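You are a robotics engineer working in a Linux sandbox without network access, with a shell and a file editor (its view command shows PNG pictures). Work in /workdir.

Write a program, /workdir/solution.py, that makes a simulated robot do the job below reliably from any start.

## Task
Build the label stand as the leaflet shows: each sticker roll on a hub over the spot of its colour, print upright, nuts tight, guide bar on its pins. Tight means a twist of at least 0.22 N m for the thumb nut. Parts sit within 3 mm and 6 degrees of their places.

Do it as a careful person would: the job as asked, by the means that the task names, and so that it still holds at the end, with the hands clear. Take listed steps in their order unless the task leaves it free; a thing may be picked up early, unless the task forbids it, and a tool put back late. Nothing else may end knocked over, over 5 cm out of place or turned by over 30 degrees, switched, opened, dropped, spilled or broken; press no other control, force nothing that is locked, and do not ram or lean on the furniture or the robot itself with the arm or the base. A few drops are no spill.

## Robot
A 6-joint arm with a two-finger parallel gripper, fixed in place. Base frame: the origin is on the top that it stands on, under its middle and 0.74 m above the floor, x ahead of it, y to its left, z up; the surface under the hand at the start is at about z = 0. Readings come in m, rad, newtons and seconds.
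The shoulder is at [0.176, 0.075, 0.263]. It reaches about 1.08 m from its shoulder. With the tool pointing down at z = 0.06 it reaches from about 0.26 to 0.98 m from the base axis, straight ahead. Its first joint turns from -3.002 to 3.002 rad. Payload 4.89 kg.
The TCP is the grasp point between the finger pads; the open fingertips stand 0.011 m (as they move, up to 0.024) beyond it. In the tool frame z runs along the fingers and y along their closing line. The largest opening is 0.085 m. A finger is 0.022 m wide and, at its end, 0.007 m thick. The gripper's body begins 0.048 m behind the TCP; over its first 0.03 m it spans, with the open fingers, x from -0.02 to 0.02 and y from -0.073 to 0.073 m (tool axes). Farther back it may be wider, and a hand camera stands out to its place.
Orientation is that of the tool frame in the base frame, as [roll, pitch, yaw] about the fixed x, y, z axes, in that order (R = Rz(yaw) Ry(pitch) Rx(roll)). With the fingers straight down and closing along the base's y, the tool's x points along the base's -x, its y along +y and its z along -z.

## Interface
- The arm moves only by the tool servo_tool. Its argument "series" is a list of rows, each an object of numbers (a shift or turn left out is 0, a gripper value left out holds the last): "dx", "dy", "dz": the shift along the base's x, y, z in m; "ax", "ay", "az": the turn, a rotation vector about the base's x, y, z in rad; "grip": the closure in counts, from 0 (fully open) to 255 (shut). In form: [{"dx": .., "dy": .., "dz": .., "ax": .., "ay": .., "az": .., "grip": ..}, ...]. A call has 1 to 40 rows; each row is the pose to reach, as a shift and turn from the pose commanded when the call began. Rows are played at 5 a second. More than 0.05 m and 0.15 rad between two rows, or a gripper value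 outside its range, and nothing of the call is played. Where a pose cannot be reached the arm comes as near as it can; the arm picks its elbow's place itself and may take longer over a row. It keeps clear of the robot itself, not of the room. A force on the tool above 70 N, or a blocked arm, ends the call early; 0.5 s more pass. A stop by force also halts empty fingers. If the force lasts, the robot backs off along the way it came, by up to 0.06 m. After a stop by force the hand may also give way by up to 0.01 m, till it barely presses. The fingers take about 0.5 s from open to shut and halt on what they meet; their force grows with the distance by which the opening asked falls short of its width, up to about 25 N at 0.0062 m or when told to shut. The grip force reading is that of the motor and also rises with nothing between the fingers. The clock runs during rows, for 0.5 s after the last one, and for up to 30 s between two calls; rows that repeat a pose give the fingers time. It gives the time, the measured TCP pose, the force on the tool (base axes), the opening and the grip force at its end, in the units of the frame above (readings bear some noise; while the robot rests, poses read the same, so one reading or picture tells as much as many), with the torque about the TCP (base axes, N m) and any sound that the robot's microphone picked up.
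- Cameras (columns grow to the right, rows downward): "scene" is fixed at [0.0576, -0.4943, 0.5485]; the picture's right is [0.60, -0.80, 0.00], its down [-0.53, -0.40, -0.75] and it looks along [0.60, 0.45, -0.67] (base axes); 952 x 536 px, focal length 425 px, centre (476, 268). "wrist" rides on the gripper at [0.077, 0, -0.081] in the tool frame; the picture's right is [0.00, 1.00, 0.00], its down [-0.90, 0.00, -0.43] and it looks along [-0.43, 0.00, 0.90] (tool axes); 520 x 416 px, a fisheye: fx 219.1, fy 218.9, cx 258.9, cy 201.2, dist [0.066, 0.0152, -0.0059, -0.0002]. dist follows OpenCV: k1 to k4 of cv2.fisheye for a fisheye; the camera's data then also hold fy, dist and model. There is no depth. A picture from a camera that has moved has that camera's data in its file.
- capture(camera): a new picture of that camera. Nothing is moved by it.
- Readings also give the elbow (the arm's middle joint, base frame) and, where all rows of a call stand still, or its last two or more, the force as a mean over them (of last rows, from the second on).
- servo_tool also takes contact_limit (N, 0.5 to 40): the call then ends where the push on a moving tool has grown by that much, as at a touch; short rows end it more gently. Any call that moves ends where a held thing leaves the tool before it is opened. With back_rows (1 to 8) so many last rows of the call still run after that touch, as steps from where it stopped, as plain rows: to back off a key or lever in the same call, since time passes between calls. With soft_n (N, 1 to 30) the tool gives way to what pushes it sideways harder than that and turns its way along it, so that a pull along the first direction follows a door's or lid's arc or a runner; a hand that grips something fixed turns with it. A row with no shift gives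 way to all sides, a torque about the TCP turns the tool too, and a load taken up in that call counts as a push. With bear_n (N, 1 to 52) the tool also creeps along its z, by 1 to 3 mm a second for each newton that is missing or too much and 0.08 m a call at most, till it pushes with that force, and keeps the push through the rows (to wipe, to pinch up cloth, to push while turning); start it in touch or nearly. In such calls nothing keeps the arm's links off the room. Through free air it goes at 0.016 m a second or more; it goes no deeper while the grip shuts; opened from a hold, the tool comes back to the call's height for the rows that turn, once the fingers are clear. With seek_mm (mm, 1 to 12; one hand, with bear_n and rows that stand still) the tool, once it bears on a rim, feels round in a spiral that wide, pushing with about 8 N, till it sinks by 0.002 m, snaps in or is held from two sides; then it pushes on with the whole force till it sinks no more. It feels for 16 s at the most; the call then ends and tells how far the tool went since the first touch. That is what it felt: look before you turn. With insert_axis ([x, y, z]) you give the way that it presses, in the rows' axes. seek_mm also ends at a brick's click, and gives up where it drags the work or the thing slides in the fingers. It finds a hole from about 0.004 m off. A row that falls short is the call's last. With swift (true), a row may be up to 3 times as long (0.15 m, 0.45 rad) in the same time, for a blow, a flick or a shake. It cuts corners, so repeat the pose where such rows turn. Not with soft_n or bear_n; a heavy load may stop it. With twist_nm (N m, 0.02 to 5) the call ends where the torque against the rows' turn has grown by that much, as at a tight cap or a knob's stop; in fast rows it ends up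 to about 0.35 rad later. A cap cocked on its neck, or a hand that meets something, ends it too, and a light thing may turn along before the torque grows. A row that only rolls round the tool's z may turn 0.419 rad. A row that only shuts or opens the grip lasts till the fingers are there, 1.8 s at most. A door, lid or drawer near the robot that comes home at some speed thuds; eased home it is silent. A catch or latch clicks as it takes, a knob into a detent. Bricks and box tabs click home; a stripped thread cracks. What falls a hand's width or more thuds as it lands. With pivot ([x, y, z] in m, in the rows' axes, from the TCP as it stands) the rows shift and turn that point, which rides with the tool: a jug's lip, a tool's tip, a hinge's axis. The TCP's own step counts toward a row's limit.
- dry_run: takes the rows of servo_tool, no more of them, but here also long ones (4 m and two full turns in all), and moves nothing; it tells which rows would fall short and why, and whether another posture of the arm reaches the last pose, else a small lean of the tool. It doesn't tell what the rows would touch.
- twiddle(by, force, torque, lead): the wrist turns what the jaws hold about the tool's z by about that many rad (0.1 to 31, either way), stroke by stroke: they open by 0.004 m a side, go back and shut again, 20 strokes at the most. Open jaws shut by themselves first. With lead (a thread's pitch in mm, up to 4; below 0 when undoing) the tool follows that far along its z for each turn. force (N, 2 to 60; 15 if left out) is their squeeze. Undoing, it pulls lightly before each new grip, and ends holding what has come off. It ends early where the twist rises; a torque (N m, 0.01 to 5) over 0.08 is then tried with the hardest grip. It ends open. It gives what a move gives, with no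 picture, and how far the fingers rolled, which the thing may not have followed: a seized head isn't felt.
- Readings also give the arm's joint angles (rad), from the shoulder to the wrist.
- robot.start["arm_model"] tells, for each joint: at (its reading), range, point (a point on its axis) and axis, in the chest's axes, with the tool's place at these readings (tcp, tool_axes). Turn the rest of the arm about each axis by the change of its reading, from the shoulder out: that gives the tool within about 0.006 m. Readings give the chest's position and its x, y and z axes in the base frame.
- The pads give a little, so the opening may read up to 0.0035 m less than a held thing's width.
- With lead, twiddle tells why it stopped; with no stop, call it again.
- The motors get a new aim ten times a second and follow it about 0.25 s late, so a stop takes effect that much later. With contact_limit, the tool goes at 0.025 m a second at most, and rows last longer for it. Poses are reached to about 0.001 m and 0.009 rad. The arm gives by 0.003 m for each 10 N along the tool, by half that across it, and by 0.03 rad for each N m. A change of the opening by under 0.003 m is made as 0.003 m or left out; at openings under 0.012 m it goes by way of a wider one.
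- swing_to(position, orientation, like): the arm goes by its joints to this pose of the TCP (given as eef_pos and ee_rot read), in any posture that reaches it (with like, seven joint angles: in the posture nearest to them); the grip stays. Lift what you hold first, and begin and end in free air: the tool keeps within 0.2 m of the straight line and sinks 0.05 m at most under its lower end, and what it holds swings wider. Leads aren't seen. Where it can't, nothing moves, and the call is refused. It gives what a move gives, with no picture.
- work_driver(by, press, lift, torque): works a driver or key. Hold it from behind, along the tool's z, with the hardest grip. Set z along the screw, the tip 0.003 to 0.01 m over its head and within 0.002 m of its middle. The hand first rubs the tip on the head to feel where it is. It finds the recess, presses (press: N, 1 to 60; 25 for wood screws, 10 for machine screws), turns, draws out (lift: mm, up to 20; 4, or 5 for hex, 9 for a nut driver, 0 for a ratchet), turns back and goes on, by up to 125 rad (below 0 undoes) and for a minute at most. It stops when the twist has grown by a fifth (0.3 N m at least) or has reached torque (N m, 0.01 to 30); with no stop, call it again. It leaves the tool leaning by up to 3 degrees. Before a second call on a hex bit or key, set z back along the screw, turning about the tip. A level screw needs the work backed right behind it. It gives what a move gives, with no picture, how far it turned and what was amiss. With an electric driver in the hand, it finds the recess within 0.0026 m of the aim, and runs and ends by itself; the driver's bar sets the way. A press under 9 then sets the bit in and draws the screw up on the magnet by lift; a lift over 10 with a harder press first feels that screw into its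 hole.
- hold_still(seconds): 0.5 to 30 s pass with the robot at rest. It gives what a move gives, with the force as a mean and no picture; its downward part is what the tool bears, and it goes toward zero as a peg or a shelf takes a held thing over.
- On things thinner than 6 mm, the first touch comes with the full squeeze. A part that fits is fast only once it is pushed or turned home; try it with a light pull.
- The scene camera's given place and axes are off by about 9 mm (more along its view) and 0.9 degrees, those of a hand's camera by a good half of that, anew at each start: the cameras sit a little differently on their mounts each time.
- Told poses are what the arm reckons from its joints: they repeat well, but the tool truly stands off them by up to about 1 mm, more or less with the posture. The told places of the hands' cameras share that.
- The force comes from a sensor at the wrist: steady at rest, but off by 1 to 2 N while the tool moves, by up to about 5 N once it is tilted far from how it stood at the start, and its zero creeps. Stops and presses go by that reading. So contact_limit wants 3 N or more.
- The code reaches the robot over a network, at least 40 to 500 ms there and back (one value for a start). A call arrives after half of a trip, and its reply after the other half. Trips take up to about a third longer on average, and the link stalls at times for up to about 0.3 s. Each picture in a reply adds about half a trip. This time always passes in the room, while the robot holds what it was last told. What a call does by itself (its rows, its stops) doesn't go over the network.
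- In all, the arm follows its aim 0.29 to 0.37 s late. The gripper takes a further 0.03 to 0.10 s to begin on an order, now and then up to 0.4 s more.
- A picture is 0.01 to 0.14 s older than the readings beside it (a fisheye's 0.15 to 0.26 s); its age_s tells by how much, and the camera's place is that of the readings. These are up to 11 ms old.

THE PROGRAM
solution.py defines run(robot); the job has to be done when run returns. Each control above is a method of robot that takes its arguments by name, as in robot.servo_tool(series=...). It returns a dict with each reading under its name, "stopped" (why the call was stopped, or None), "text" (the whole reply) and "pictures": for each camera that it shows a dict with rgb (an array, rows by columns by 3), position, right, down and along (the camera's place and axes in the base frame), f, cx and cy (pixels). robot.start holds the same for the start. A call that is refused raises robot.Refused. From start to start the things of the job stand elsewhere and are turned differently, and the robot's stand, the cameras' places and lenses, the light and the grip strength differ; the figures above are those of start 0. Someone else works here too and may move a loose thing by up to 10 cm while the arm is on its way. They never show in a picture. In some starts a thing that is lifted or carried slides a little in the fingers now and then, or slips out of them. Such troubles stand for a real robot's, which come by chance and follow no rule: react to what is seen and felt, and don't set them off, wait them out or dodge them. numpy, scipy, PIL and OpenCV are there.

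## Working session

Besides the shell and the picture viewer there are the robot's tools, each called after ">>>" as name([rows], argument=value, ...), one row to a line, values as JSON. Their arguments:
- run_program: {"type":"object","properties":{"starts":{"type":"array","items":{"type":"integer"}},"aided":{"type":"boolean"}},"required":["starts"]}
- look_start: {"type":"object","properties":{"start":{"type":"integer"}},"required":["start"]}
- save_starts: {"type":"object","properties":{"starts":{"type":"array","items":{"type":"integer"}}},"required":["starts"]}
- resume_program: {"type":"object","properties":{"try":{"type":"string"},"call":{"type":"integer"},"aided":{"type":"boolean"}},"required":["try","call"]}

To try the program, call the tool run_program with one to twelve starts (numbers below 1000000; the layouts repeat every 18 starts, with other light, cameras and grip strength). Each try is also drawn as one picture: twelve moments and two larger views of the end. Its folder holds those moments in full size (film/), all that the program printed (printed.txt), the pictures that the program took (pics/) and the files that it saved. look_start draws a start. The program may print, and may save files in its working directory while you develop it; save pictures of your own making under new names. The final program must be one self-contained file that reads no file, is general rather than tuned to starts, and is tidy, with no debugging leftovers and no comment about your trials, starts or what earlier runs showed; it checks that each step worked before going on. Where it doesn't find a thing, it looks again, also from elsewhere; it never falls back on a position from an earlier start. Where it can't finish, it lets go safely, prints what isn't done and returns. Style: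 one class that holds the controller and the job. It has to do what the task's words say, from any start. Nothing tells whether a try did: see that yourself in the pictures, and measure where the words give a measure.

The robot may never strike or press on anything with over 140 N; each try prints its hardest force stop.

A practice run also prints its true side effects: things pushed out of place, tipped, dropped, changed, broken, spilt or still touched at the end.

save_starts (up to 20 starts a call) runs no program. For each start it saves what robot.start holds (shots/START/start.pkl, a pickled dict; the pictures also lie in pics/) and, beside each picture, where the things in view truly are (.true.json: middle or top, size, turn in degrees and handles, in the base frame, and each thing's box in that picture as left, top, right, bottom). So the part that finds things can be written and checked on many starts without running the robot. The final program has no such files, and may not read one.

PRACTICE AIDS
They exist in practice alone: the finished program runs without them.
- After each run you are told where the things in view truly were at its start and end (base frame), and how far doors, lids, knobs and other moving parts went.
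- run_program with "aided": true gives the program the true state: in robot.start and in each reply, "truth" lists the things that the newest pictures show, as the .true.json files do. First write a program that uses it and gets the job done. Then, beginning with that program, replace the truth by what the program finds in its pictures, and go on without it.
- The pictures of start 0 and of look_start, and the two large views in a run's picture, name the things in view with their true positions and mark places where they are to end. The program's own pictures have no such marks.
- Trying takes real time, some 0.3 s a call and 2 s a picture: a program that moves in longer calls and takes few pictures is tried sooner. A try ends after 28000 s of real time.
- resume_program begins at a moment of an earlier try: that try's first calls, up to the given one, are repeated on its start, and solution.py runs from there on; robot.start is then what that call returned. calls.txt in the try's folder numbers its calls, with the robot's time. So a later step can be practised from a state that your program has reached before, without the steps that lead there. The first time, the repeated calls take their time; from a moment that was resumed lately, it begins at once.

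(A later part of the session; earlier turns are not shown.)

```bash
cd /workdir && sed -n 1,420p src/z_job.py
```

```text
# ---------------------------------------------------------------- the controller and the job

class LabelStandBuilder:
    """Steps raise RuntimeError where they didn't work; build() then clears up and takes them again."""

    def __init__(self, robot):
        self.robot = robot
        self.reading = robot.start
        self.aim, self.aim_axes = self.position, self.axes
        model = robot.start["arm_model"]
        points, axes = np.array(model["point"]), np.array(model["axis"])
        self.arm = SimpleNamespace(
            root=points[0] + robot.start["chest position"], aside=(points[6] - points[0]) @ axes[1],
            length=np.linalg.norm(np.cross(np.diff(points[[1, 3, 4]], axis=0), axes[1]), axis=1).sum(),
            wrist=(points[5] - points[6]) @ axes[5], hand=(model["tcp"] - points[5]) @ axes[6])
        wrist = make_view(robot.start["pictures"]["wrist"])
        self.eye, self.gaze = (wrist.position - self.position) @ self.axes, wrist.axes[:, 2] @ self.axes
        self.mount = np.zeros(6)
        self.open_view = wrist.clear
        self.place = self.colours = self.grid = self.clutter = None
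        self.loose = []     # parts on the table, in the robot's frame
        self.fitted = {}    # parts on the stand, in the stand's frame
        self.held = None    # the part in the fingers, in the tool's frame
        self.left_at = self.position    # where the hand last had to do with a part

    # ------------------------------------------------------------ moving

    @property
    def position(self):
        return np.array(self.reading["eef_pos"], float)

    @property
    def axes(self):
        return Rotation.from_euler("xyz", self.reading["ee_rot"]).as_matrix()

    def posture(self, position, axes):
        """The first and last joints' angles and the share of its length that the arm spans, for a tool pose."""
        wrist = position - self.arm.hand * axes[:, 2] - self.arm.root
        heading = np.arctan2(wrist[1], wrist[0]) - np.arcsin(min(1.0, self.arm.aside / np.hypot(*wrist[:2])))
        across = np.array([-np.sin(heading), np.cos(heading), 0.0])
        outward = unit(np.cross(axes[:, 2], across))
        forearm_end = wrist - self.arm.wrist * outward - self.arm.aside * across
        stretch = np.linalg.norm(forearm_end) / self.arm.length
        return SimpleNamespace(heading=heading, roll=np.arctan2(outward @ axes[:, 1], -outward @ axes[:, 0]),
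                               stretch=stretch, cramped=stretch < 0.215 or np.hypot(*wrist[:2]) < 1.5 * self.arm.aside,
                               forearm_end=forearm_end + self.arm.root)

    def reachable(self, position, axes):
        posture = self.posture(position, axes)
        joints = unplaced([posture.forearm_end, position - self.arm.hand * axes[:, 2]], self.place)
        return (posture.stretch < 0.99 and not posture.cramped and abs(posture.roll) < 2.85
                and posture.forearm_end[2] > 0.15 and joints[:, 1].min() > -ROOM_BEHIND - 0.09)

    def within_reach(self, position, axes, stretch=0.98):
        """The point nearest to this one, towards or away from the robot, that the arm gets to."""
        position = np.array(position, float)
        for _ in range(150):
            posture = self.posture(position, axes)
            if posture.stretch < stretch and not posture.cramped:
                break
            position[:2] += (0.004 if posture.cramped else -0.004) * unit((position - self.arm.root)[:2])
        return position

    def unwound(self, position, axes):
        """The tool's yaw, tilt and lean, with the yaw counted the way that the last joint takes."""
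        angles, posture = tool_angles(axes), self.posture(position, axes)
        angles[0] = posture.heading - posture.roll + wrap(angles[0] - posture.heading + posture.roll)
        return angles

    def rows(self, poses):
        changes = [np.r_[position - self.aim, turn_between(self.aim_axes, axes)] for position, axes in poses]
        return [dict(zip(("dx", "dy", "dz", "ax", "ay", "az"), change.tolist())) for change in changes]

    def clear_of_body(self, pose):
        """Whether the arm gets over a tool pose and down to it without meeting the robot's own body."""
        rows = self.rows([(np.r_[pose[0][:2], TURNING_Z], pose[1]), pose])
        return "body" not in self.robot.dry_run(series=rows)["text"]

    def play(self, poses, **options):
        """Plays tool poses as rows; tells whether they were stopped."""
        self.reading = self.robot.servo_tool(series=self.rows(poses), **options)
        stopped = bool(self.reading["stopped"])
        self.aim, self.aim_axes = poses[-1]
        if stopped or np.linalg.norm(self.aim - self.position) > 0.002:
            self.aim, self.aim_axes = self.position, self.axes
        if self.held and self.reading["opening"] < 0.5 * min(self.held.kind.width, self.held.kind.height):
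            name, self.held, self.left_at = self.held.kind.name, None, self.position
            raise RuntimeError(f"the {name} slipped out of the fingers")
        return stopped

    def path(self, start, end, step):
        """Tool poses along a straight way between two."""
        first, last = self.unwound(*start), self.unwound(*end)
        count = int(max(np.linalg.norm(end[0] - start[0]) / step, np.abs(last - first).sum() / 0.14)) + 1
        poses = [(start[0] + share * (end[0] - start[0]), tool_axes(*(first + share * (last - first))))
                 for share in (np.arange(count) + 0.5) / count]
        if min(start[0][2], end[0][2]) > HOVER_Z - 0.02:
            poses = [(self.within_reach(position, axes, 0.993), axes) for position, axes in poses]
        return poses + [end, end]

    def move(self, position, axes=None, step=0.04, exact=True):
        """Goes straight through free air."""
        end = (np.array(position, float), self.aim_axes if axes is None else axes)
        poses = self.path((self.aim, self.aim_axes), end, min(step, 0.025) if self.held else step)
        for start in range(0, len(poses), 20):
            if self.play(poses[start:start + 20]):
                raise RuntimeError(f"a move was stopped: {self.reading['stopped']}")
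        if exact and np.linalg.norm(end[0] - self.position) > 0.004:
            raise RuntimeError("the arm fell short of a pose")

    def move_near(self, position, axes):
        """Goes as near to a pose in the air as the arm gets."""
        self.move(self.within_reach(position, axes), axes, exact=False)

    def feel_to(self, position):
        """Goes straight to a point or to a touch; tells whether it touched."""
        points = np.linspace(self.aim, position, min(40, int(np.linalg.norm(position - self.aim) / 0.004) + 2))
        return self.play([(point, self.aim_axes) for point in points[1:]], contact_limit=5.0)

    def lower(self, z):
        return self.feel_to(np.r_[self.aim[:2], z])

    def rise(self, z=HOVER_Z):
        if self.aim[2] < z - 0.002:
            self.move(np.r_[self.aim[:2], z], step=0.025, exact=False)

    def travel(self, position, axes):
        """Goes level to a pose in the air; where something tall is near, it turns over or in front of the stand."""
        height = max(self.aim[2], position[2])
        self.rise(min(height, 0.2))
        start, end = (self.aim, self.aim_axes), (position, axes)
        if height > position[2] + 0.002:
            end = (self.within_reach(np.r_[position[:2], height], axes), axes)
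        routes = [[start, end]]
        for point in placed([[0.0, 0.02, 0.0], [0.0, 0.14, 0.0]], self.place):
            turning = [(self.within_reach(np.r_[point[:2], height], held), held) for held in (self.aim_axes, axes)]
            routes.append([start, *turning, end])
        rooms = self.room_map()

        def clearance(route):
            poses = [pose for leg in zip(route, route[1:]) for pose in self.path(*leg, 0.03)]
            return min(0.04, *(self.gaps(rooms[[-1] * len(rooms)], pose, FULL_OPENING).min() for pose in poses))

        for pose in (routes[0] if height > TALL else max(routes, key=clearance))[1:]:
            self.move(*pose, exact=pose[0] is position)
        if end[0] is not position:
            self.move(position, axes)

    def set_fingers(self, opening):
        closure = float(np.clip(round(255 * (1 - opening / FULL_OPENING)), 0, 255))
        self.reading = self.robot.servo_tool(series=[{"grip": closure}] * 2)

    def let_go(self):
        gap = FINGER_GAP / 2 if self.held.kind is BAR else FINGER_GAP
        self.held, self.left_at = None, middle_of(self.in_hand())
        self.set_fingers(self.reading["opening"] + gap)

    # ------------------------------------------------------------ looking

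    def look(self):
        """A wrist picture, with the pixels that the hand covers marked."""
        view = remounted(make_view(self.robot.capture(camera="wrist")["pictures"]["wrist"]), self.mount)
        view.clear = self.open_view.copy()
        opening = self.reading["opening"]
        if opening < 0.08:
            half, tip = opening / 2 + 0.001, fingertip_reach(opening) + 0.001
            for side in (-1, 1):
                corners = np.array([(x, side * y, z) for x in (-0.012, 0.012) for y, z in (
                    (half, tip), (half + 0.008, tip), (half + 0.03, -0.02), (0.075, -0.06), (0.016, -0.07))])
                pixels = project(view, corners @ self.axes.T + self.position).astype(np.int32)
                cv2.fillConvexPoly(view.clear, cv2.convexHull(pixels), 0.0)
        return view

    def heading_to(self, point):
        return np.arctan2(point[1] - self.arm.root[1], point[0] - self.arm.root[0])

    def look_down_on(self, point, yaw):
        """Takes a picture from high over a point."""
        axes = tool_axes(yaw)
        self.rise()
        if self.aim[2] < SURVEY_Z - 0.01:
            self.move_near(np.r_[self.aim[:2], SURVEY_Z], self.aim_axes)
        position = np.r_[point[:2] - (axes @ self.eye)[:2], SURVEY_Z]
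        if self.place is not None:
            x, y, z = unplaced(position, self.place)
            position = placed([x, max(y, -ROOM_BEHIND), z], self.place)
        self.move_near(position, axes)
        return self.look()

    def sites(self, wide):
        """Points spread over the table round the stand."""
        corners = [(-0.2, 0.15, 0), (-0.2, -0.08, 0), (0.2, -0.08, 0), (0.2, 0.15, 0)]
        rim = [(0.34, 0.1, 0), (0.3, -0.12, 0), (0.0, -0.1, 0), (-0.3, -0.12, 0), (-0.25, 0.25, 0), (0.05, 0.28, 0)]
        return placed(rim if wide else corners, self.place)

    def look_around(self, wide=False):
        return [self.look_down_on(point, self.heading_to(point) - 1.2 * wide) for point in self.sites(wide)]

    def look_from_three_sides(self, point):
        """Pictures of a point for finding a fallen part, with what is known to be there left out."""
        yaw = self.heading_to(point)
        eyes = placed([(-0.19, 0.0, 0.0), (0.03, 0.14, 0.0), (0.03, -0.14, 0.0)], np.r_[point, yaw])
        views = [self.look_down_on(eye, yaw) for eye in eyes]
        for view in views:
            view.blockers = self.on_stand()
            known = [on_part(part_outline(part, view), part) for part in view.blockers + self.loose]
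            known.append(placed(stand_outline(view.position, self.place), self.place))
            view.channels = edge_channels(view, np.concatenate(known)[:, 0])
        return views

    def first_sight_of_stand(self):
        for camera in ("scene", "wrist"):
            sighting = find_bare_stand(make_view(self.robot.start["pictures"][camera]), self.arm.root, 1.1)
            if sighting:
                yield sighting
        heading = self.heading_to(self.robot.start["eef_pos"])
        for swing in (0.0, 0.4, -0.4, 0.8, -0.8):
            point = self.arm.root + turn(UP * (heading + swing)) @ [0.42, 0.0, 0.0]
            views = [self.look_down_on(point, heading + swing),
                     make_view(self.robot.capture(camera="scene")["pictures"]["scene"])]
            yield from filter(None, (find_bare_stand(view, self.arm.root, 1.1) for view in views))

    def study_stand(self, sighting):
        """Looks at the bare stand from several sides, which also tells how the wrist camera really sits."""
        yaw = self.heading_to(sighting.place)
        views = [self.look_down_on(sighting.place[:3] - turn(UP * yaw) @ [0.08, 0.0, 0.0], yaw)]
        sighting = find_bare_stand(views[0], sighting.place, 0.35)
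        if not sighting:
            return False
        for swing, tilt in ((1.5, 0.45), (1.2, -0.1), (-0.3, -0.1), (-1.6, 0.0), (-2.2, 0.5)):
            axes = tool_axes(yaw + swing, tilt)
            position = sighting.place[:3] + UP * PLATE_TOP - axes @ (self.eye + 0.25 * self.gaze)
            self.move_near(position, axes)
            views.append(self.look())
        self.place, self.colours = sighting.place, sighting.colours
        views += self.look_around()
        self.open_view = unobstructed(views)
        seen = []
        for view in views:
            view.clear = self.open_view
            sighting = find_bare_stand(view, self.place, 0.35)
            if sighting and np.linalg.norm(sighting.place[:2] - self.place[:2]) < 0.03:
                seen.append((view, sighting))
        if len(seen) < 7:
            return False
        place, mount, support = calibrate(*zip(*seen))
        if support < 0.7:
            return False
        self.place, self.mount = place, mount
        self.grid = level_grid(place[:3], 0.6, MAP_CELL)
        self.take_stock([remounted(view, mount) for view in views])
        return True

    def on_stand(self):
        axes = turn(UP * self.place[3])
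        return [new_part(part.kind, placed(part.origin, self.place), axes, part.colour)
                for part in self.fitted.values()]

    def in_hand(self):
        return new_part(self.held.kind, self.position + self.axes @ self.held.origin, self.axes @ self.held.axes,
                        self.held.colour)

    def note_held(self, part):
        self.held = new_part(part.kind, (part.origin - self.position) @ self.axes, self.axes.T @ part.axes, part.colour)
        self.held.support = part.support

    def follow_stand(self, view):
        """Updates the stand's place, as it is loose; tells whether the view agrees with it."""
        old = self.place
        for widen in (False, True):
            for self.place in find_moved_stand(view, old, self.colours) if widen else [old]:
                for spans in ((8, 5, 2.5), (2.5, 1.5)) if widen else ((5, 2.5, 1.5),):
                    parts = self.on_stand() + ([self.in_hand()] if self.held else [])
                    self.place, support = track_stand(view, self.place, parts, spans, 0.01 * (widen or not self.held))
                if support is None and not widen:
                    self.place = old
                    return True
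                if support is not None and support > (0.75 if widen else 0.6):
                    return True
        self.place = old
        return False

    def note_loose(self, view, kind, middle, reach):
        """Adds the loose parts of a kind that the view shows to the known ones, and gives them."""
        def on_stand(part):
            ray = unit(part.origin + UP * kind.height - view.position)
            return any(np.linalg.norm(np.cross(other.origin + UP * kind.height - view.position, ray)) < 0.015
                       for other in self.on_stand() if other.kind is kind)

        found = [part for part in find_parts(view, kind, middle, reach, self.place[2]) if not on_stand(part)]
        for part in reversed(found):
            self.loose = [other for other in self.loose if other.kind is not kind
                          or np.linalg.norm(other.origin - part.origin) > 0.03] + [part]
        return found

    def take_stock(self, views):
        self.loose = []
        for view, kind in product(views, (HUB, ROLL, NUT, BAR)):
            self.note_loose(view, kind, view.position, 0.8 * view.position[2])
        self.clutter = clutter_heights(views, self.grid, self.place, self.known_heights() > 0)

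    def survey(self, wide=False):
        self.set_fingers(FULL_OPENING)
        views = self.look_around(wide)
        if not any(self.follow_stand(view) for view in reversed(views)):
            raise RuntimeError("the stand is not to be seen")
        self.take_stock(views)

    def search(self, kind, colour):
        """Finds a part that has got out of place, and the views that show it; looks first where it was left."""
        def unknown(views, middle):
            for part in find_fallen(views, kind, colour, middle, self.place[2]):
                known = any(np.linalg.norm(middle_of(part) - middle_of(other)) < 0.012
                            for other in self.loose + self.on_stand() if other.kind is kind)
                cell = cells_of(middle_of(part), self.grid)
                borne = distance_to(heights > lowest(part) - 0.012)[cell] < kind.radius + 0.01
                if borne and not known and distance_to(self.clutter >= TALL)[cell] > -0.01:
                    return part
            return None

        heights = np.maximum(self.known_heights(), self.clutter * (self.clutter < TALL))
        for site in [self.left_at, *self.sites(False), *self.sites(True)]:
            views = self.look_from_three_sides(site)
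            for offset in sorted(product((0.0, -0.1, 0.1), repeat=2), key=np.linalg.norm):
                part, near = unknown(views, site[:2] + offset), views
                if part and any(offset):
                    near = self.look_from_three_sides(middle_of(part))
                    part = unknown(near, middle_of(part))
                if part:
                    return part, near
        return None, []

    def measure_held(self, view):
        """Finds how the part sits in the fingers now."""
        part = find_held(view, self.in_hand(), self.axes)
        if part is None:
            raise RuntimeError(f"the {self.held.kind.name} is not seen in the fingers")
        self.note_held(part)

    # ------------------------------------------------------------ planning

    def known_heights(self, without=None):
        local = unplaced(self.grid, self.place)
        x, y = np.abs(local[..., 0]), local[..., 1]
        layers = [PLATE_TOP * ((x < PLATE_HALF_LENGTH) & (y > PLATE_BACK) & (y < PLATE_FRONT)),
                  PIN_TOP * (np.hypot(x - PIN_X, y - PIN_Y) < 0.008),
                  STUD_TOP * (np.minimum(np.hypot(x, y), np.hypot(x - STUD_PITCH, y)) < 0.006)]
        parts = [part for part in self.loose + self.on_stand() if part is not without]
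        return np.max(layers + [part_heights(part, self.grid) for part in parts], axis=0)

    def room_map(self, without=None):
        """For each of the map's levels, the cells' distances from whatever stands higher."""
        heights = np.maximum(self.known_heights(without), self.clutter)
        return np.array([distance_to(heights > level) for level in MAP_LEVELS])

    def gaps(self, rooms, pose, opening):
        """The room beside each of the hand's balls and, last, beside the end of the forearm."""
        balls = hand_balls(opening)
        centres = np.r_[balls[:, :3] @ pose[1].T + pose[0], [self.posture(*pose).forearm_end]]
        radii = np.r_[balls[:, 3], 0.0]
        rows, columns = cells_of(centres, self.grid)
        levels = np.maximum(np.searchsorted(MAP_LEVELS, centres[:, 2] - radii) - 1, 0)
        return np.where(centres[:, 2] - radii > self.place[2], rooms[levels, rows, columns] - radii, -0.1)

    def roomiest(self, poses, opening, without=None, surcharge=lambda axes: 0.0):
        """Of several tool poses, the one in reach that leaves the hand most room and needs least turning."""
        rooms = self.room_map(without)
        wanted = np.r_[0.01 + 0.5 * hand_balls(opening)[:, 3], 0.02]
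        yaw = self.unwound(self.aim, self.aim_axes)[0]

        def cost(pose):
            crowding = np.sum(np.clip(1 - self.gaps(rooms, pose, opening) / wanted, 0, None) ** 2)
            turning = abs(self.unwound(*pose)[0] - yaw)
            return crowding + 0.2 * turning + 12 * np.arccos(min(1.0, -pose[1][2, 2])) + surcharge(pose[1])

        poses = [(position, axes) for position, axes in poses
                 if self.reachable(position, axes) and self.reachable(np.r_[position[:2], TURNING_Z], axes)]
        best = next(filter(self.clear_of_body, sorted(poses, key=cost)), None)
        if best is None:
            raise RuntimeError("a place is out of the arm's reach")
        return best

    def plan_grip(self, part):
        """The tool's axes for taking a part. It is tilted to reach far, or so that it can right a fallen part."""
        def tilt_left(axes):
            tilt = upright_tilt(part.kind, axes.T @ part.axes)
            return 30 * max(0.0, abs(tilt - np.clip(tilt, *TILT_RANGE)) - 0.3)

        along = part.axes[:, 0 if part.kind is BAR else 2]
        yaws = np.arctan2(along[1], along[0]) + np.linspace(0, 2 * np.pi, 2 if part.kind is BAR else 48, endpoint=False)
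        options = [tool_axes(yaw, tilt) for yaw, tilt in product(yaws, np.linspace(*TILT_RANGE, 12))]
        poses = [(grip_point(part, axes), axes) for axes in options if abs(axes[:, 1] @ along) < 0.1]
        return self.roomiest(poses, part.kind.width + FINGER_GAP, part, tilt_left)[1]

    def pose_for(self, point, yaw):
        """The tool's pose that stands the held part on a point, as upright as the hand can hold it."""
        held = self.held
        axes = tool_axes(yaw, np.clip(upright_tilt(held.kind, held.axes), *TILT_RANGE))
        if held.kind is BAR:
            along = axes @ held.axes[:, 0]
            axes = turn(UP * wrap(self.place[3] - np.arctan2(along[1], along[0]), np.pi)) @ axes
        part = new_part(held.kind, axes @ held.origin, axes @ held.axes)
        return point - np.r_[middle_of(part)[:2], lowest(part)], axes

    def free_spot(self):
        """A point of the table near the stand with room for the held part and the hand."""
        room = np.minimum(self.room_map()[0], 0.15 if self.held.kind is BAR else 0.1)
        reach = np.linalg.norm((self.grid - self.arm.root)[..., :2], axis=-1)
        score = room - 0.15 * np.linalg.norm(self.grid - placed([0.0, 0.1, 0.0], self.place), axis=-1)
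        return self.grid[peaks(score - (np.abs(reach - 0.6) > 0.22), -9.0, 1, 1)[0]]

    # ------------------------------------------------------------ taking parts

    def choose(self, kind, colour):
        for wide in (None, False, True):
            if wide is not None:
                self.survey(wide)
            parts = [part for part in self.loose if part.kind is kind and part.colour == colour]
            if parts:
                return min(parts, key=lambda part: np.linalg.norm(part.origin - self.arm.root))
```

```bash
cd /workdir && sed -n 420,720p src/z_job.py
```

```text
                return min(parts, key=lambda part: np.linalg.norm(part.origin - self.arm.root))
        raise RuntimeError(f"no loose {kind.name} is to be seen")

    def hover_over(self, part):
        axes = self.plan_grip(part)
        before = grip_point(part, axes) - APPROACH * axes[:, 2]
        self.travel(np.r_[before[:2], max(HOVER_Z, before[2] + 0.03)], axes)

    def fetch(self, kind, colour):
        """Takes a part from the table, looking at it again on the way in case that it was moved."""
        for _ in range(4):
            part = self.choose(kind, colour)
            self.hover_over(part)
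            self.loose = [other for other in self.loose if other is not part]
            self.left_at = part.origin
            for seen in self.note_loose(self.look(), kind, part.origin, 0.16):
                if (np.linalg.norm(seen.origin - part.origin) < 0.01 and abs(seen.axes[:, 0] @ part.axes[:, 1]) < 0.05
                        and seen.colour == colour):
                    self.loose = [other for other in self.loose if other is not seen]
                    if self.grip(seen):
                        return
                    break
        raise RuntimeError(f"the {kind.name} could not be taken")

    def retrieve(self, kind, colour):
        """Takes a part that was dropped or set aside; one that has fallen over is first stood up on the table."""
        missed = None
        for _ in range(10):
            part, views = self.search(kind, colour)
            if not part:
                return
            self.clutter *= (distance_to(part_heights(part, self.grid) > 0) > 0.015) | (self.clutter >= TALL)
            self.left_at = middle_of(part)
            if missed and np.linalg.norm(middle_of(missed) - middle_of(part)) < 0.008:
                self.nudge(part)
                missed = None
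            else:
                self.hover_over(part)
                close = self.look()
                close.blockers = self.on_stand()
                part = fit_part(views + [close], part, [0.003] * 3 + [0.05] * 3, (3, 2, 1.5))
                missed = None if self.grip(levelled(views + [close], part)) else part
                if self.held and self.in_hand().axes[2, 2] > 0.995:
                    return
            self.clear_up()
        raise RuntimeError(f"the {kind.name} could not be stood up")

    def nudge(self, part):
        """Pushes a part that the fingers didn't get round a little way into the open, with their flat side."""
        middle, room = middle_of(part), self.room_map()[1]

        def crowding(axes):
            ahead = middle + np.outer([0.02, 0.04, 0.06], axes[:, 1])
            return -100 * np.minimum(room[cells_of(ahead, self.grid)], 0.05).sum()

        poses = [(middle - (extent(part, -axes[:, 1]) + 0.012) * axes[:, 1] + UP * (fingertip_reach(0.0) - 0.005), axes)
                 for axes in map(tool_axes, np.linspace(0, 2 * np.pi, 24, endpoint=False))]
        start, axes = self.roomiest(poses, 0.0, surcharge=crowding)
        self.set_fingers(0.0)
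        self.travel(np.r_[start[:2], HOVER_Z], axes)
        if self.lower(start[2]):
            self.move(self.aim + UP * 0.003)
        self.feel_to(self.aim + 0.04 * axes[:, 1])
        self.left_at = middle + 0.03 * axes[:, 1]
        self.move(self.aim - 0.004 * axes[:, 1])

    def grip(self, part):
        """Goes down on a part that lies under the hand and takes it; tells whether it is held."""
        kind, axes = part.kind, self.aim_axes
        if kind is BAR:
            axes = turn(UP * wrap(np.arctan2(part.axes[1, 0], part.axes[0, 0]) - tool_angles(axes)[0], np.pi)) @ axes
        spread = [0.003, 0.003, 0.0, 0.0, 0.0, 0.02 * (kind is BAR)]
        before = grip_point(part, axes) - APPROACH * axes[:, 2]
        self.set_fingers(kind.width + FINGER_GAP)
        self.move(np.r_[before[:2], self.aim[2]], axes)
        blocked = self.lower(before[2])
        view = self.look()
        view.blockers = self.on_stand()
        part = fit_part([view], part, spread, (6, 3, 1.5))
        if not blocked and part.support > 0.45:
            target = grip_point(part, axes)
            self.move(target - APPROACH * axes[:, 2])
            self.feel_to(target)
            if self.position[2] < target[2] + 0.4 * (kind.height - kind.tips):
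                self.set_fingers(0.0)
                if abs(self.reading["opening"] - kind.width + 0.001) < 0.004:
                    view = self.look()
                    part = fit_part([view], squared_up(part, self.position, self.axes), spread, (6, 3, 1.5))
                    self.note_held(right_way_up([view], part))
                    return True
                self.set_fingers(kind.width + FINGER_GAP)
        self.rise()
        self.set_fingers(FULL_OPENING)
        return False

    # ------------------------------------------------------------ placing parts

    def lift(self):
        """Raises the held part so that it clears the stand even if it slides down to the fingertips."""
        slide = self.held.kind.height - self.held.kind.tips
        self.rise(self.aim[2] + self.place[2] + NUT_SEAT + NUT.height + slide - lowest(self.in_hand()))

    def carry_over(self, point):
        yaws = tool_angles(self.aim_axes)[0] + np.linspace(-np.pi, np.pi, 24, endpoint=False)
        position, axes = self.roomiest([self.pose_for(point, yaw) for yaw in yaws], self.held.kind.width + FINGER_GAP)
        self.lift()
        self.travel(np.r_[position[:2], self.aim[2]], axes)

    def line_up(self, seat):
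        """Holds the part just over its peg, by what the camera shows of both."""
        above = np.r_[seat[:2], self.held.kind.entry + 0.006]
        yaw = tool_angles(self.aim_axes)[0]
        for _ in range(5):
            view = self.look()
            self.measure_held(view)
            if not self.follow_stand(view):
                raise RuntimeError("the stand is not where it was")
            position, axes = self.pose_for(placed(above, self.place), yaw)
            near = np.linalg.norm(position - self.position) < 0.003
            self.move(np.r_[position[:2], max(position[2], self.aim[2])], axes, step=0.02)
            if near and self.in_hand().axes[2, 2] > 0.999:
                return
            self.lower(position[2])
        raise RuntimeError(f"the {self.held.kind.name} could not be lined up")

    def slide_on(self, seat):
        """Lowers the held part over its peg, feeling for the bore if need be, and lets it go."""
        kind = self.held.kind
        # The linkage would meet the middle nut, so the bar slides the last of its way by itself.
        aim = self.place[2] + seat[2] + (0.006 if kind is BAR else -0.003)

        def entered():
            self.lower(self.aim[2] + aim - self.in_hand().origin[2])
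            return self.place[2] + kind.entry - self.in_hand().origin[2] > min(0.012, 0.7 * (kind.entry - kind.rest))

        if not entered():
            self.play([(self.aim, self.aim_axes)] * 3, bear_n=8, seek_mm=3)
            self.aim, self.aim_axes = self.position, self.axes
            if not entered():
                raise RuntimeError(f"the {kind.name} didn't go over its peg")
        self.let_go()

    def set_down(self):
        """Puts the held part on a free spot of the table."""
        spot = self.free_spot()
        self.rise(TURNING_Z)
        self.carry_over(spot)
        self.lower(self.aim[2] + spot[2] - 0.01 - lowest(self.in_hand()))
        part = self.in_hand()
        self.let_go()
        if part.kind is BAR and abs(part.axes[2, 2]) < 0.5:
            self.roll_bar_over()
        self.move(self.aim - APPROACH * self.aim_axes[:, 2], step=0.006, exact=False)

    def roll_bar_over(self):
        """Takes the bar that lies between the fingers by its top, and rolls it past its tipping point."""
        axes, under = self.aim_axes, np.r_[self.aim[:2], self.place[2]]
        start = under + UP * (BAR.height - 0.005 + fingertip_reach(BAR.width))

        def rolled(angle):
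            edge, roll = under + np.sign(angle) * BAR.radius * axes[:, 1], turn(np.cross(UP, axes[:, 1]) * angle)
            return edge + roll @ (start - edge), roll @ axes

        side = np.sign((self.roomiest([rolled(-1.0), rolled(1.0)], BAR.width)[0] - start) @ axes[:, 1])
        self.move(start)
        self.set_fingers(0.0)
        self.play([rolled(side * angle) for angle in np.linspace(0.0, 1.0, 20)])
        self.set_fingers(BAR.width + FINGER_GAP / 2)

    def height_on_stand(self, kind, colour, seat):
        """Looks how high a part sits over its seat; None where it isn't seen there."""
        self.rise()
        above = np.r_[placed(seat, self.place)[:2], HOVER_Z]
        yaws = tool_angles(self.aim_axes)[0] + np.linspace(-np.pi, np.pi, 12, endpoint=False)
        if kind is NUT:
            yaws = [self.posture(above, TOOL_DOWN).heading + 1.2]
        self.travel(*self.roomiest([(above, tool_axes(yaw)) for yaw in yaws], FULL_OPENING))
        self.set_fingers(FULL_OPENING)
        view = self.look()
        if not self.follow_stand(view):
            self.survey()
            raise RuntimeError("the stand was moved")
        home = placed(seat, self.place)
        if kind is BAR:
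            view.blockers = [part for part in self.on_stand() if part.kind is not BAR]
        fits = [fit_part([view], new_part(kind, home + UP * rise, turn(UP * self.place[3]), colour),
                         [0.0003, 0.0003, 0.004, 0.0, 0.0, 0.0], (4, 2, 1.5)) for rise in (0.0, 0.006)]
        best = max(fits, key=lambda part: part.support)
        if best.support < 0.4 or has_its_shade(view, best) < 0.6 or np.linalg.norm((best.origin - home)[:2]) > 0.003:
            return None
        return best.origin[2] - home[2]

    def tighten(self, point):
        """Runs the nut down its thread, from an upright tool on the stud's axis, till it is tight."""
        target = grip_point(new_part(NUT, point), self.aim_axes)
        self.set_fingers(NUT.width + FINGER_GAP)
        self.move(target + UP * 0.025, step=0.02)
        if self.lower(target[2]):
            raise RuntimeError("the fingers didn't get round the nut")
        for _ in range(5):
            self.reading = self.robot.twiddle(by=6 * np.pi, force=15, torque=NUT_TORQUE, lead=NUT_PITCH_MM)
            self.aim, self.aim_axes = self.position, self.axes
            if self.reading["stopped"]:
                break
        if "torque asked" not in (self.reading["stopped"] or ""):
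            raise RuntimeError("the nut didn't come tight")

    def press_bar_home(self):
        """Presses the bar down with the fingertips, between the rolls; tells whether it lies on both shoulders."""
        tops = placed([[x * STUD_PITCH, PIN_Y, BAR.rest + BAR.height + fingertip_reach(0.0)] for x in (-0.5, 0.5)],
                      self.place)
        _, axes = self.roomiest([(tops[0], tool_axes(self.place[3] + half)) for half in (0.0, np.pi)], 0.0)
        self.set_fingers(0.0)
        for top in tops:
            self.travel(top + UP * 0.04, axes)
            if not self.lower(top[2] - 0.005) or abs(self.position[2] - top[2]) > 0.0025:
                return False
        return True

    # ------------------------------------------------------------ the job

    def fit(self, kind, index, again):
        """Puts one part in its place and checks it there; a repeated step first looks how far it had come."""
        colour = self.colours[index] if kind is ROLL else None
        seat = np.array([0.0, PIN_Y, kind.rest]) if kind is BAR else stud_points(kind.rest)[index]
        home = np.r_[seat[:2], NUT_SEAT] if kind is NUT else seat

        def on_peg(allowed=seat[2] - home[2] + 0.004):
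            self.fitted[kind.name, index] = new_part(kind, home, colour=colour)
            height = self.height_on_stand(kind, colour, home)
            if height is None or height > allowed or (kind is BAR and not self.press_bar_home()):
                del self.fitted[kind.name, index]
                return None
            return placed(home + UP * height, self.place)

        point = on_peg() if again else None
        if point is None:
            if again:
                self.clear_up()
                self.retrieve(kind, colour)
            if not self.held:
                self.fetch(kind, colour)
            if self.in_hand().axes[2, 2] < 0.9:
                raise RuntimeError(f"the {kind.name} is the wrong way up")
            self.lift()
            self.measure_held(self.look())
            self.carry_over(placed(seat, self.place))
            self.line_up(seat)
            self.slide_on(seat)
            point = on_peg()
        if point is not None and kind is NUT:
            self.tighten(point)
            point = on_peg(0.0035)
        if point is None:
            raise RuntimeError(f"the {kind.name} doesn't sit in its place")

    def clear_up(self):
        """Frees the hand and lifts it."""
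        try:
            if self.held:
                self.set_down()
        except RuntimeError as trouble:
            print(f"While setting a part down, {trouble}.")
            if self.held:
                self.lower(fingertip_reach(0.0))
                self.let_go()
        self.rise()
        self.set_fingers(FULL_OPENING)

    def build(self):
        steps = [*product((HUB, ROLL, NUT), range(3)), (BAR, 1)]
        failures = 0
        while steps and failures < 6:
            try:
                if failures:
                    self.clear_up()
                if self.clutter is None:
                    if not any(map(self.study_stand, self.first_sight_of_stand())):
                        raise RuntimeError("the stand was not found")
                    failures = 0
                self.fit(*steps[0], again=failures > 0)
                steps, failures = steps[1:], 0
            except (RuntimeError, self.robot.Refused) as trouble:
                print(f"Step for the {steps[0][0].name}: {trouble}.")
                failures += 1
        try:
            self.clear_up()
            self.move_near(np.r_[self.aim[:2], SURVEY_Z], self.aim_axes)
        except (RuntimeError, self.robot.Refused) as trouble:
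            print(f"While drawing the hand back, {trouble}.")
        print("Not done: " + ", ".join(kind.name for kind, _ in steps) if steps else "The label stand is built.")


def run(robot):
    LabelStandBuilder(robot).build()
```

```bash
cd /workdir && cat src/a_head.py && ./build.sh dev/trace.py dev/slip.py && cat dev/trace.py dev/story.py
```

```text
"""Builds the label stand: three hubs, three sticker rolls, three thumb nuts, then the guide bar.

Lengths are in metres and angles in radians. A place is an array [x, y, z, yaw].
"""
from itertools import combinations, permutations, product
from types import SimpleNamespace

import cv2
import numpy as np
from scipy.ndimage import gaussian_filter1d
from scipy.optimize import least_squares
from scipy.spatial.transform import Rotation

# The stand's frame lies on the table under the middle stud: x along the studs, y towards the pins.
PLATE_BOTTOM, PLATE_TOP, SPOT_TOP = 0.004, 0.0116, 0.013
PLATE_HALF_LENGTH = 0.128
PLATE_BACK, PLATE_FRONT = -0.040, 0.068
SPOT_RADIUS = 0.036
STUD_PITCH = 0.085
STUD_TOP = 0.073
PIN_X, PIN_Y, PIN_SHOULDER, PIN_TOP = 0.112, 0.054, 0.027, 0.048
BAR_HALF_LENGTH = 0.124
HUES = {"red": 0.0, "yellow": 48.0, "green": 135.0}
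DARK_PRINT = {"yellow"}

# A part's frame lies in the middle of its underside. Round parts are stacks of (radius, bottom, top).
# The fingertips reach down to tips; on the stand the bore meets its peg at entry, and the part rests at rest.
HUB = SimpleNamespace(name="hub", stack=[(0.029, 0.0, 0.004), (0.0116, 0.004, 0.046)], bore=0.005, radius=0.029,
                      height=0.046, width=0.0236, tips=0.012, entry=STUD_TOP, rest=SPOT_TOP)
ROLL = SimpleNamespace(name="roll", stack=[(0.0269, 0.0, 0.040)], bore=0.0126, radius=0.027,
                       height=0.040, width=0.054, tips=0.012, entry=0.059, rest=0.017)
NUT = SimpleNamespace(name="nut", stack=[(0.014, 0.0, 0.0044), (0.0186, 0.0044, 0.018)], bore=0.0044, radius=0.019,
                      height=0.018, width=0.038, tips=0.0035, entry=STUD_TOP, rest=0.066)
BAR = SimpleNamespace(name="guide bar", bore=0.0046, radius=0.009,
                      height=0.018, width=0.018, tips=0.005, entry=PIN_TOP, rest=PIN_SHOULDER)
LABEL_MARGIN = 0.0023
NUT_SEAT = 0.059
NUT_PITCH_MM = 1.25
NUT_TORQUE = 0.34

FULL_OPENING = 0.0853
FINGER_GAP = 0.014
APPROACH = 0.04
HOVER_Z = 0.135
TURNING_Z = 0.15
SURVEY_Z = 0.31
ROOM_BEHIND = 0.2    # the hand goes no farther behind the stand, where the leaflet and the wall are
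MAP_CELL = 0.004
MAP_LEVELS = np.array([0.002, 0.015, 0.032, 0.05, 0.065, 0.09])
TALL = 0.28
TILT_RANGE = (-0.6, 1.05)

UP = np.array([0.0, 0.0, 1.0])
TOOL_DOWN = np.diag([-1.0, 1.0, -1.0])


built


# ======================= development harness (not part of the final program)
import pickle as _pk, traceback as _tb, functools as _ft
np.set_printoptions(suppress=True, linewidth=200)
_LOG=[];_PICS=[]
_NAMES={'hub':'roll hub','roll':'sticker roll','nut':'thumb nut','guide bar':'guide bar'}
def _log(*a): _LOG.append(' '.join(map(str,a)))
class _Proxy:
    def __init__(s,r): s._r=r; s.start=r.start; s.Refused=r.Refused; s.n=0; s.job=None; s.truth=None
    def __getattr__(s,name):
        f=getattr(s._r,name)
        def call(**kw):
            r=f(**kw); s.n+=1
            if name=='dry_run':
                if 'every' not in r['text']: _log(f'  #{s.n} DRY',len(kw['series']),r['text'][:100])
            elif name=='capture':
                s.truth=r.get('truth'); _log(f'  #{s.n} capture pic{len(_PICS)}')
                j=s.job;p=dict(r['pictures'][kw['camera']]);p.update(n=s.n,truth=s.truth,reading={k:j.reading[k] for k in('eef_pos','ee_rot','opening')},mount=j.mount,place=j.place,known=[(p.kind.name,p.origin,p.axes,p.colour,k<len(j.loose)) for k,p in enumerate(j.loose+(j.on_stand() if j.fitted else []))],held=j.held and (j.held.kind.name,j.held.origin,j.held.axes,j.held.colour));_PICS.append(p)
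            else:
                ex={k:v for k,v in r.items() if k not in ('text','clock','eef_pos','ee_rot','ft_force','torque','opening','grasp_force','elbow','chest position','chest axes','truth','pictures',"joints allow a turn about the tool's z of",'joint angles','mean force','stopped') and not k.startswith('stopped')}
                _log(f'  #{s.n} t{r["clock"]}',name[:5],{k:v for k,v in kw.items() if k!='series'} or '',(np.array(r['eef_pos'])*1000).round(1),np.degrees(tool_angles(Rotation.from_euler('xyz',r['ee_rot']).as_matrix())).round(1),'F',r['ft_force'],'op',r['opening'],(r['stopped'] or '')[:70],ex or '')
            return r
        return call
def _desc(p): return f'{p.kind.name} {p.colour or ""} o{(p.origin*1000).round(1)} z{p.axes[:,2].round(3)} s{p.support:.2f}'
def _fmt(a):
    if isinstance(a,SimpleNamespace): return _desc(a) if hasattr(a,'kind') else getattr(a,'name','')
    if isinstance(a,np.ndarray): return str(np.degrees(tool_angles(a)).round(1)) if a.shape==(3,3) else str(a.round(4))
    if isinstance(a,(list,tuple)): return '['+', '.join(map(_fmt,a))+']'
    return str(a)
def _wrap(name,after=None):
    f=getattr(LabelStandBuilder,name,None)
    if f is None: return
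    def g(self,*a,**k):
        if not after: _log('>',name,*map(_fmt,a))
        try: r=f(self,*a,**k)
        except RuntimeError as e: _log('!!',name,e); raise
        if after: _log('=',name,_fmt(r),after(self))
        return r
    setattr(LabelStandBuilder,name,g)
def _held(j):
    p=j.in_hand();c=p.origin+p.axes[:,2]*p.kind.height/2
    T=[t for t in (j.robot.truth or []) if t['name']==_NAMES[p.kind.name]]
    t=min(T,key=lambda t:np.linalg.norm(t['centre']-c)) if T else None
    return _desc(j.held)+f' tilt{np.degrees(np.arccos(min(1,p.axes[2,2]))):.1f}'+(f' TRUE d{((c-t["centre"])*1000).round(1)} tilt{t["tilt"]}' if t else '')
for _n in ('fit','fetch','grip','carry_over','line_up','slide_on','tighten','press_bar_home','survey','set_down','retrieve','hover_over','roll_bar_over','nudge','look_from_three_sides'): _wrap(_n)
_wrap('measure_held',_held);_wrap('follow_stand',lambda j:f'{(j.place[:3]*1000).round(2)} {np.degrees(j.place[3]):.2f}');_wrap('height_on_stand',lambda j:'')
_wrap('search',lambda j:' TRUE '+str([(t['name'][-4:],t['centre'],t['tilt']) for t in j.robot.truth or [] if t['name'] in _NAMES.values() and np.linalg.norm((t['centre']-j.left_at)[:2])<.15 and (t['tilt']>2 or t['centre'][2] not in (.036,.037,.068))]))
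_wrap('take_stock',lambda j:'\n    '+'\n    '.join(map(_desc,j.loose)))
def run(robot):
    px=_Proxy(robot);job=px.job=LabelStandBuilder(px)
    try: job.build()
    except Exception: print(_tb.format_exc()[-600:])
    finally:
        open('log.txt','w').write('\n'.join(_LOG)+'\n')
        _pk.dump(dict(pics=_PICS,open_view=job.open_view,clutter=job.clutter,grid=job.grid),open('data.pkl','wb'))
import sys,re,glob
for d in sorted(glob.glob('/workdir/runs/'+sys.argv[1])):
    out=[];last=None
    for n,l in enumerate(open(d+'/log.txt')):
        if 'capture pic' in l: pic=l.split('pic')[1].strip()
        if l.startswith('DROP'): out.append(f'\n  L{n} DROP '+l.split()[1])
        elif l.startswith('!! fit') and 'test drop' not in l: out.append(f'\n  L{n} !'+l[7:].strip()[:60])
        elif l.startswith('!! set_down'): out.append('!sd:'+l[12:].strip()[:30])
        elif l.startswith('= search'):
            m=re.search(r'o\[(.*?)\] z\[(.*?)\] s([\d.]+)',l)
            import math
            out.append(f'[p{pic} z{float(m[1].split()[2]):.0f} t{math.degrees(math.acos(max(-1,min(1,float(m[2].split()[2]))))):.0f} s{m[3]}]' if m else f'[p{pic} none]')
        elif l.startswith(('> nudge','> set_down','> roll_bar','> survey')): out.append(l.split()[1])
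        elif 'out of reach' in l: out.append(f'OOR(L{n})')
        elif 'seek_mm' in l: out.append('seek')
    print(d.split('/')[-1],' '.join(out)[:int(sys.argv[2]) if len(sys.argv)>2 else 1500])
```

>>> run_program(starts=[90,83,86,98,75,77], aided=true)

```text
start 90: the program ran to its end; ended at 275 s after 182 calls; force stops 0; side effects: none; picture: runs/024_start90/film.png
truly, at the start (base frame, m): roll hub middle [1.02, -0.089, 0.023], turned 78.0 degrees; sticker roll middle [0.507, -0.223, 0.02], turned 74.0 degrees; roll hub middle [0.867, -0.065, 0.023], turned -44.0 degrees; sticker roll middle [0.485, -0.337, 0.02], turned 102.0 degrees; roll hub middle [0.937, -0.212, 0.023], turned 53.0 degrees; sticker roll middle [0.551, -0.004, 0.02], turned -45.0 degrees; guide bar middle [0.695, -0.356, 0.009], turned -11.0 degrees; thumb nut middle [0.766, -0.067, 0.009], turned -15.0 degrees; thumb nut middle [0.48, -0.148, 0.009], turned 74.0 degrees; thumb nut middle [0.729, 0.017, 0.009], turned 44.0 degrees; battery pack middle [0.385, -0.325, 0.011], turned 176.0 degrees; battery pack middle [0.3, -0.325, 0.011], turned 179.0 degrees; handheld scanner middle [0.395, -0.185, 0.011], turned -179.0 degrees; handheld scanner middle [0.31, -0.185, 0.011], turned -178.0 degrees; leaflet middle [0.72, -0.518, 0.133], turned -179.0 degrees; leaflet middle [0.05, -0.514, 0.133], turned -180.0 degrees
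truly, at the end (base frame, m): roll hub middle [1.02, -0.089, 0.023], turned 78.0 degrees; sticker roll middle [0.507, -0.223, 0.02], turned 74.0 degrees; roll hub middle [0.867, -0.065, 0.023], turned -44.0 degrees; sticker roll middle [0.485, -0.337, 0.02], turned 102.0 degrees; roll hub middle [0.937, -0.212, 0.023], turned 53.0 degrees; sticker roll middle [0.551, -0.004, 0.02], turned -45.0 degrees; guide bar middle [0.695, -0.356, 0.009], turned -11.0 degrees; thumb nut middle [0.766, -0.067, 0.009], turned -15.0 degrees; thumb nut middle [0.48, -0.148, 0.009], turned 74.0 degrees; thumb nut middle [0.729, 0.017, 0.009], turned 44.0 degrees; label stand base middle [0.73, -0.22, 0.037], turned -180.0 degrees; leaflet middle [0.72, -0.518, 0.133], turned -179.0 degrees; handheld scanner middle [0.395, -0.185, 0.011], turned -179.0 degrees
Step for the hub: the stand was not found.
Step for the hub: the stand was not found.
Step for the hub: the stand was not found.
Step for the hub: the stand was not found.
Step for the hub: the stand was not found.
Step for the hub: the stand was not found.
Not done: hub, hub, hub, roll, roll, roll, nut, nut, nut, guide bar

start 83: the program ran to its end; ended at 839 s after 438 calls; force stops 0; side effects: none; picture: runs/024_start83/film.png
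truly, at the start (base frame, m): roll hub middle [0.492, -0.692, 0.023], turned -105.0 degrees; sticker roll middle [0.468, -0.472, 0.02], turned -102.0 degrees; roll hub middle [0.357, -0.887, 0.023], turned 133.0 degrees; sticker roll middle [0.08, -0.565, 0.02], turned -172.0 degrees; roll hub middle [0.535, -0.601, 0.023], turned 29.0 degrees; sticker roll middle [0.17, -0.453, 0.02], turned -50.0 degrees; guide bar middle [0.228, -0.745, 0.009], turned -36.0 degrees; thumb nut middle [0.435, -0.869, 0.009], turned 138.0 degrees; thumb nut middle [0.271, -0.363, 0.009], turned 7.0 degrees; thumb nut middle [0.182, -0.346, 0.009], turned 156.0 degrees; battery pack middle [-0.028, -0.431, 0.011], turned 131.0 degrees; leaflet middle [0.068, -0.8, 0.133], turned 134.0 degrees; battery pack middle [-0.088, -0.371, 0.011], turned 134.0 degrees; handheld scanner middle [0.078, -0.339, 0.011], turned 136.0 degrees; handheld scanner middle [0.018, -0.279, 0.011], turned 137.0 degrees
truly, at the end (base frame, m): roll hub middle [0.28, -0.611, 0.036], turned -105.0 degrees; sticker roll middle [0.34, -0.67, 0.037], turned -128.0 degrees; roll hub middle [0.34, -0.671, 0.036], turned 149.0 degrees; sticker roll middle [0.281, -0.61, 0.037], turned -172.0 degrees; roll hub middle [0.22, -0.551, 0.036], turned 28.0 degrees; sticker roll middle [0.22, -0.551, 0.037], turned -50.0 degrees; guide bar middle [0.318, -0.573, 0.036], turned -45.0 degrees; thumb nut middle [0.34, -0.671, 0.075], turned 138.0 degrees; thumb nut middle [0.28, -0.611, 0.075], turned -133.0 degrees; thumb nut middle [0.22, -0.55, 0.075], turned 156.0 degrees; label stand base middle [0.29, -0.601, 0.037], turned 135.0 degrees; leaflet middle [0.068, -0.8, 0.133], turned 134.0 degrees
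The label stand is built.

start 86: the program ran to its end; ended at 771 s after 468 calls; force stops 0; side effects: none; picture: runs/024_start86/film.png
truly, at the start (base frame, m): roll hub middle [0.784, -0.221, 0.023], turned -91.0 degrees; sticker roll middle [0.312, -0.123, 0.02], turned -167.0 degrees; roll hub middle [0.638, -0.045, 0.023], turned 45.0 degrees; sticker roll middle [0.263, -0.326, 0.02], turned 55.0 degrees; roll hub middle [0.81, -0.331, 0.023], turned 49.0 degrees; sticker roll middle [0.392, 0.021, 0.02], turned -173.0 degrees; guide bar middle [0.539, -0.344, 0.009], turned 21.0 degrees; thumb nut middle [0.556, -0.078, 0.009], turned 67.0 degrees; thumb nut middle [0.388, -0.069, 0.009], turned 151.0 degrees; thumb nut middle [0.272, -0.201, 0.009], turned 133.0 degrees; label stand base middle [0.53, -0.22, 0.037], turned -180.0 degrees; handheld scanner middle [0.195, -0.185, 0.011], turned -179.0 degrees; leaflet middle [0.533, -0.518, 0.133], turned 179.0 degrees; battery pack middle [0.185, -0.325, 0.011], turned 176.0 degrees
truly, at the end (base frame, m): roll hub middle [0.529, -0.234, 0.036], turned -91.0 degrees; sticker roll middle [0.615, -0.234, 0.037], turned -152.0 degrees; roll hub middle [0.445, -0.234, 0.036], turned 45.0 degrees; sticker roll middle [0.529, -0.234, 0.037], turned 146.0 degrees; roll hub middle [0.614, -0.234, 0.036], turned 49.0 degrees; sticker roll middle [0.444, -0.234, 0.037], turned -161.0 degrees; guide bar middle [0.53, -0.18, 0.036], turned 0.0 degrees; thumb nut middle [0.614, -0.234, 0.075], turned 65.0 degrees; thumb nut middle [0.529, -0.234, 0.075], turned 149.0 degrees; thumb nut middle [0.444, -0.234, 0.075], turned 142.0 degrees; label stand base middle [0.53, -0.22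, 0.037], turned 180.0 degrees; leaflet middle [0.533, -0.518, 0.133], turned 179.0 degrees
Step for the roll: the roll slipped out of the fingers.
The label stand is built.

start 98: the program ran to its end; ended at 706 s after 408 calls; force stops 0; side effects: none; picture: runs/024_start98/film.png
truly, at the start (base frame, m): roll hub middle [0.181, 0.761, 0.023], turned 93.0 degrees; sticker roll middle [0.062, 0.483, 0.02], turned 40.0 degrees; roll hub middle [0.07, 0.646, 0.023], turned 64.0 degrees; sticker roll middle [0.485, 0.315, 0.02], turned 4.0 degrees; roll hub middle [0.393, 0.861, 0.023], turned 71.0 degrees; sticker roll middle [0.06, 0.324, 0.02], turned 174.0 degrees; guide bar middle [0.352, 0.495, 0.009], turned -90.0 degrees; thumb nut middle [0.18, 0.886, 0.009], turned -158.0 degrees; thumb nut middle [0.048, 0.737, 0.009], turned -56.0 degrees; thumb nut middle [0.162, 0.38, 0.009], turned 7.0 degrees; label stand base middle [0.27, 0.58, 0.037], turned -90.0 degrees; handheld scanner middle [0.235, 0.245, 0.011], turned -89.0 degrees; handheld scanner middle [0.235, 0.16, 0.011], turned -88.0 degrees; battery pack middle [0.375, 0.235, 0.011], turned -94.0 degrees
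truly, at the end (base frame, m): roll hub middle [0.284, 0.58, 0.036], turned 97.0 degrees; sticker roll middle [0.284, 0.664, 0.037], turned -5.0 degrees; roll hub middle [0.284, 0.495, 0.036], turned 64.0 degrees; sticker roll middle [0.286, 0.58, 0.037], turned 10.0 degrees; roll hub middle [0.284, 0.665, 0.036], turned 71.0 degrees; sticker roll middle [0.284, 0.494, 0.037], turned 145.0 degrees; guide bar middle [0.23, 0.58, 0.036], turned -90.0 degrees; thumb nut middle [0.284, 0.665, 0.075], turned -158.0 degrees; thumb nut middle [0.284, 0.58, 0.075], turned -57.0 degrees; thumb nut middle [0.284, 0.495, 0.075], turned 7.0 degrees; label stand base middle [0.27, 0.58, 0.037], turned -90.0 degrees; leaflet middle [0.564, 0.58, 0.133], turned -90.0 degrees
The label stand is built.

start 75: the program ran to its end; ended at 2019 s after 691 calls; force stops 0; side effects: stickers yellow on the floor; picture: runs/024_start75/film.png
truly, at the start (base frame, m): roll hub middle [0.76, -0.148, 0.023], turned 37.0 degrees; sticker roll middle [0.586, -0.077, 0.02], turned 15.0 degrees; roll hub middle [0.963, -0.347, 0.023], turned -25.0 degrees; sticker roll middle [0.376, -0.359, 0.02], turned 88.0 degrees; roll hub middle [0.793, -0.03, 0.023], turned -29.0 degrees; sticker roll middle [0.5, -0.12, 0.02], turned 11.0 degrees; guide bar middle [0.675, -0.395, 0.009], turned -18.0 degrees; thumb nut middle [0.888, -0.218, 0.009], turned 24.0 degrees; thumb nut middle [0.709, -0.041, 0.009], turned 91.0 degrees; thumb nut middle [0.403, -0.119, 0.009], turned 111.0 degrees
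truly, at the end (base frame, m): roll hub middle [0.544, -0.284, 0.036], turned 36.0 degrees; sticker roll middle [0.586, -0.077, 0.02], turned 15.0 degrees; roll hub middle [0.715, -0.284, 0.036], turned -31.0 degrees; sticker roll middle [0.316, 0.897, -0.713], turned -70.0 degrees; roll hub middle [0.631, -0.284, 0.036], turned -28.0 degrees; sticker roll middle [0.543, -0.284, 0.037], turned 54.0 degrees; guide bar middle [0.675, -0.395, 0.009], turned -18.0 degrees; thumb nut middle [0.888, -0.218, 0.009], turned 24.0 degrees; thumb nut middle [0.709, -0.041, 0.009], turned 91.0 degrees; thumb nut middle [0.403, -0.119, 0.009], turned 111.0 degrees; label stand base middle [0.63, -0.27, 0.037], turned 180.0 degrees
Step for the roll: no loose roll is to be seen.
Step for the roll: no loose roll is to be seen.
Step for the roll: no loose roll is to be seen.
Step for the roll: no loose roll is to be seen.
Step for the roll: no loose roll is to be seen.
Not done: roll, roll, nut, nut, nut, guide bar

start 77: the program ran to its end; ended at 697 s after 409 calls; force stops 0; side effects: none; picture: runs/024_start77/film.png
truly, at the start (base frame, m): roll hub middle [0.772, -0.183, 0.023], turned 142.0 degrees; sticker roll middle [0.36, -0.316, 0.02], turned 163.0 degrees; roll hub middle [0.902, -0.25, 0.023], turned 84.0 degrees; sticker roll middle [0.332, -0.408, 0.02], turned -13.0 degrees; roll hub middle [0.804, -0.433, 0.023], turned 57.0 degrees; sticker roll middle [0.397, -0.095, 0.02], turned -133.0 degrees; guide bar middle [0.571, -0.393, 0.009], turned 178.0 degrees; thumb nut middle [0.585, -0.028, 0.009], turned 163.0 degrees; thumb nut middle [0.599, -0.121, 0.009], turned 74.0 degrees; thumb nut middle [0.516, -0.157, 0.009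], turned 115.0 degrees; label stand base middle [0.58, -0.27, 0.037], turned -180.0 degrees; leaflet middle [0.532, -0.559, 0.133], turned -179.0 degrees; handheld scanner middle [0.245, -0.235, 0.011], turned -179.0 degrees; battery pack middle [0.235, -0.375, 0.011], turned 176.0 degrees
truly, at the end (base frame, m): roll hub middle [0.495, -0.284, 0.036], turned 142.0 degrees; sticker roll middle [0.665, -0.283, 0.037], turned 133.0 degrees; roll hub middle [0.665, -0.284, 0.036], turned 80.0 degrees; sticker roll middle [0.58, -0.284, 0.037], turned -60.0 degrees; roll hub middle [0.58, -0.284, 0.036], turned 33.0 degrees; sticker roll middle [0.495, -0.284, 0.037], turned -57.0 degrees; guide bar middle [0.58, -0.229, 0.036], turned 180.0 degrees; thumb nut middle [0.58, -0.284, 0.075], turned 163.0 degrees; thumb nut middle [0.665, -0.284, 0.075], turned 74.0 degrees; thumb nut middle [0.495, -0.284, 0.075], turned 116.0 degrees; label stand base middle [0.58, -0.27, 0.037], turned 180.0 degrees; leaflet middle [0.532, -0.559, 0.133], turned -179.0 degrees
The label stand is built.
```

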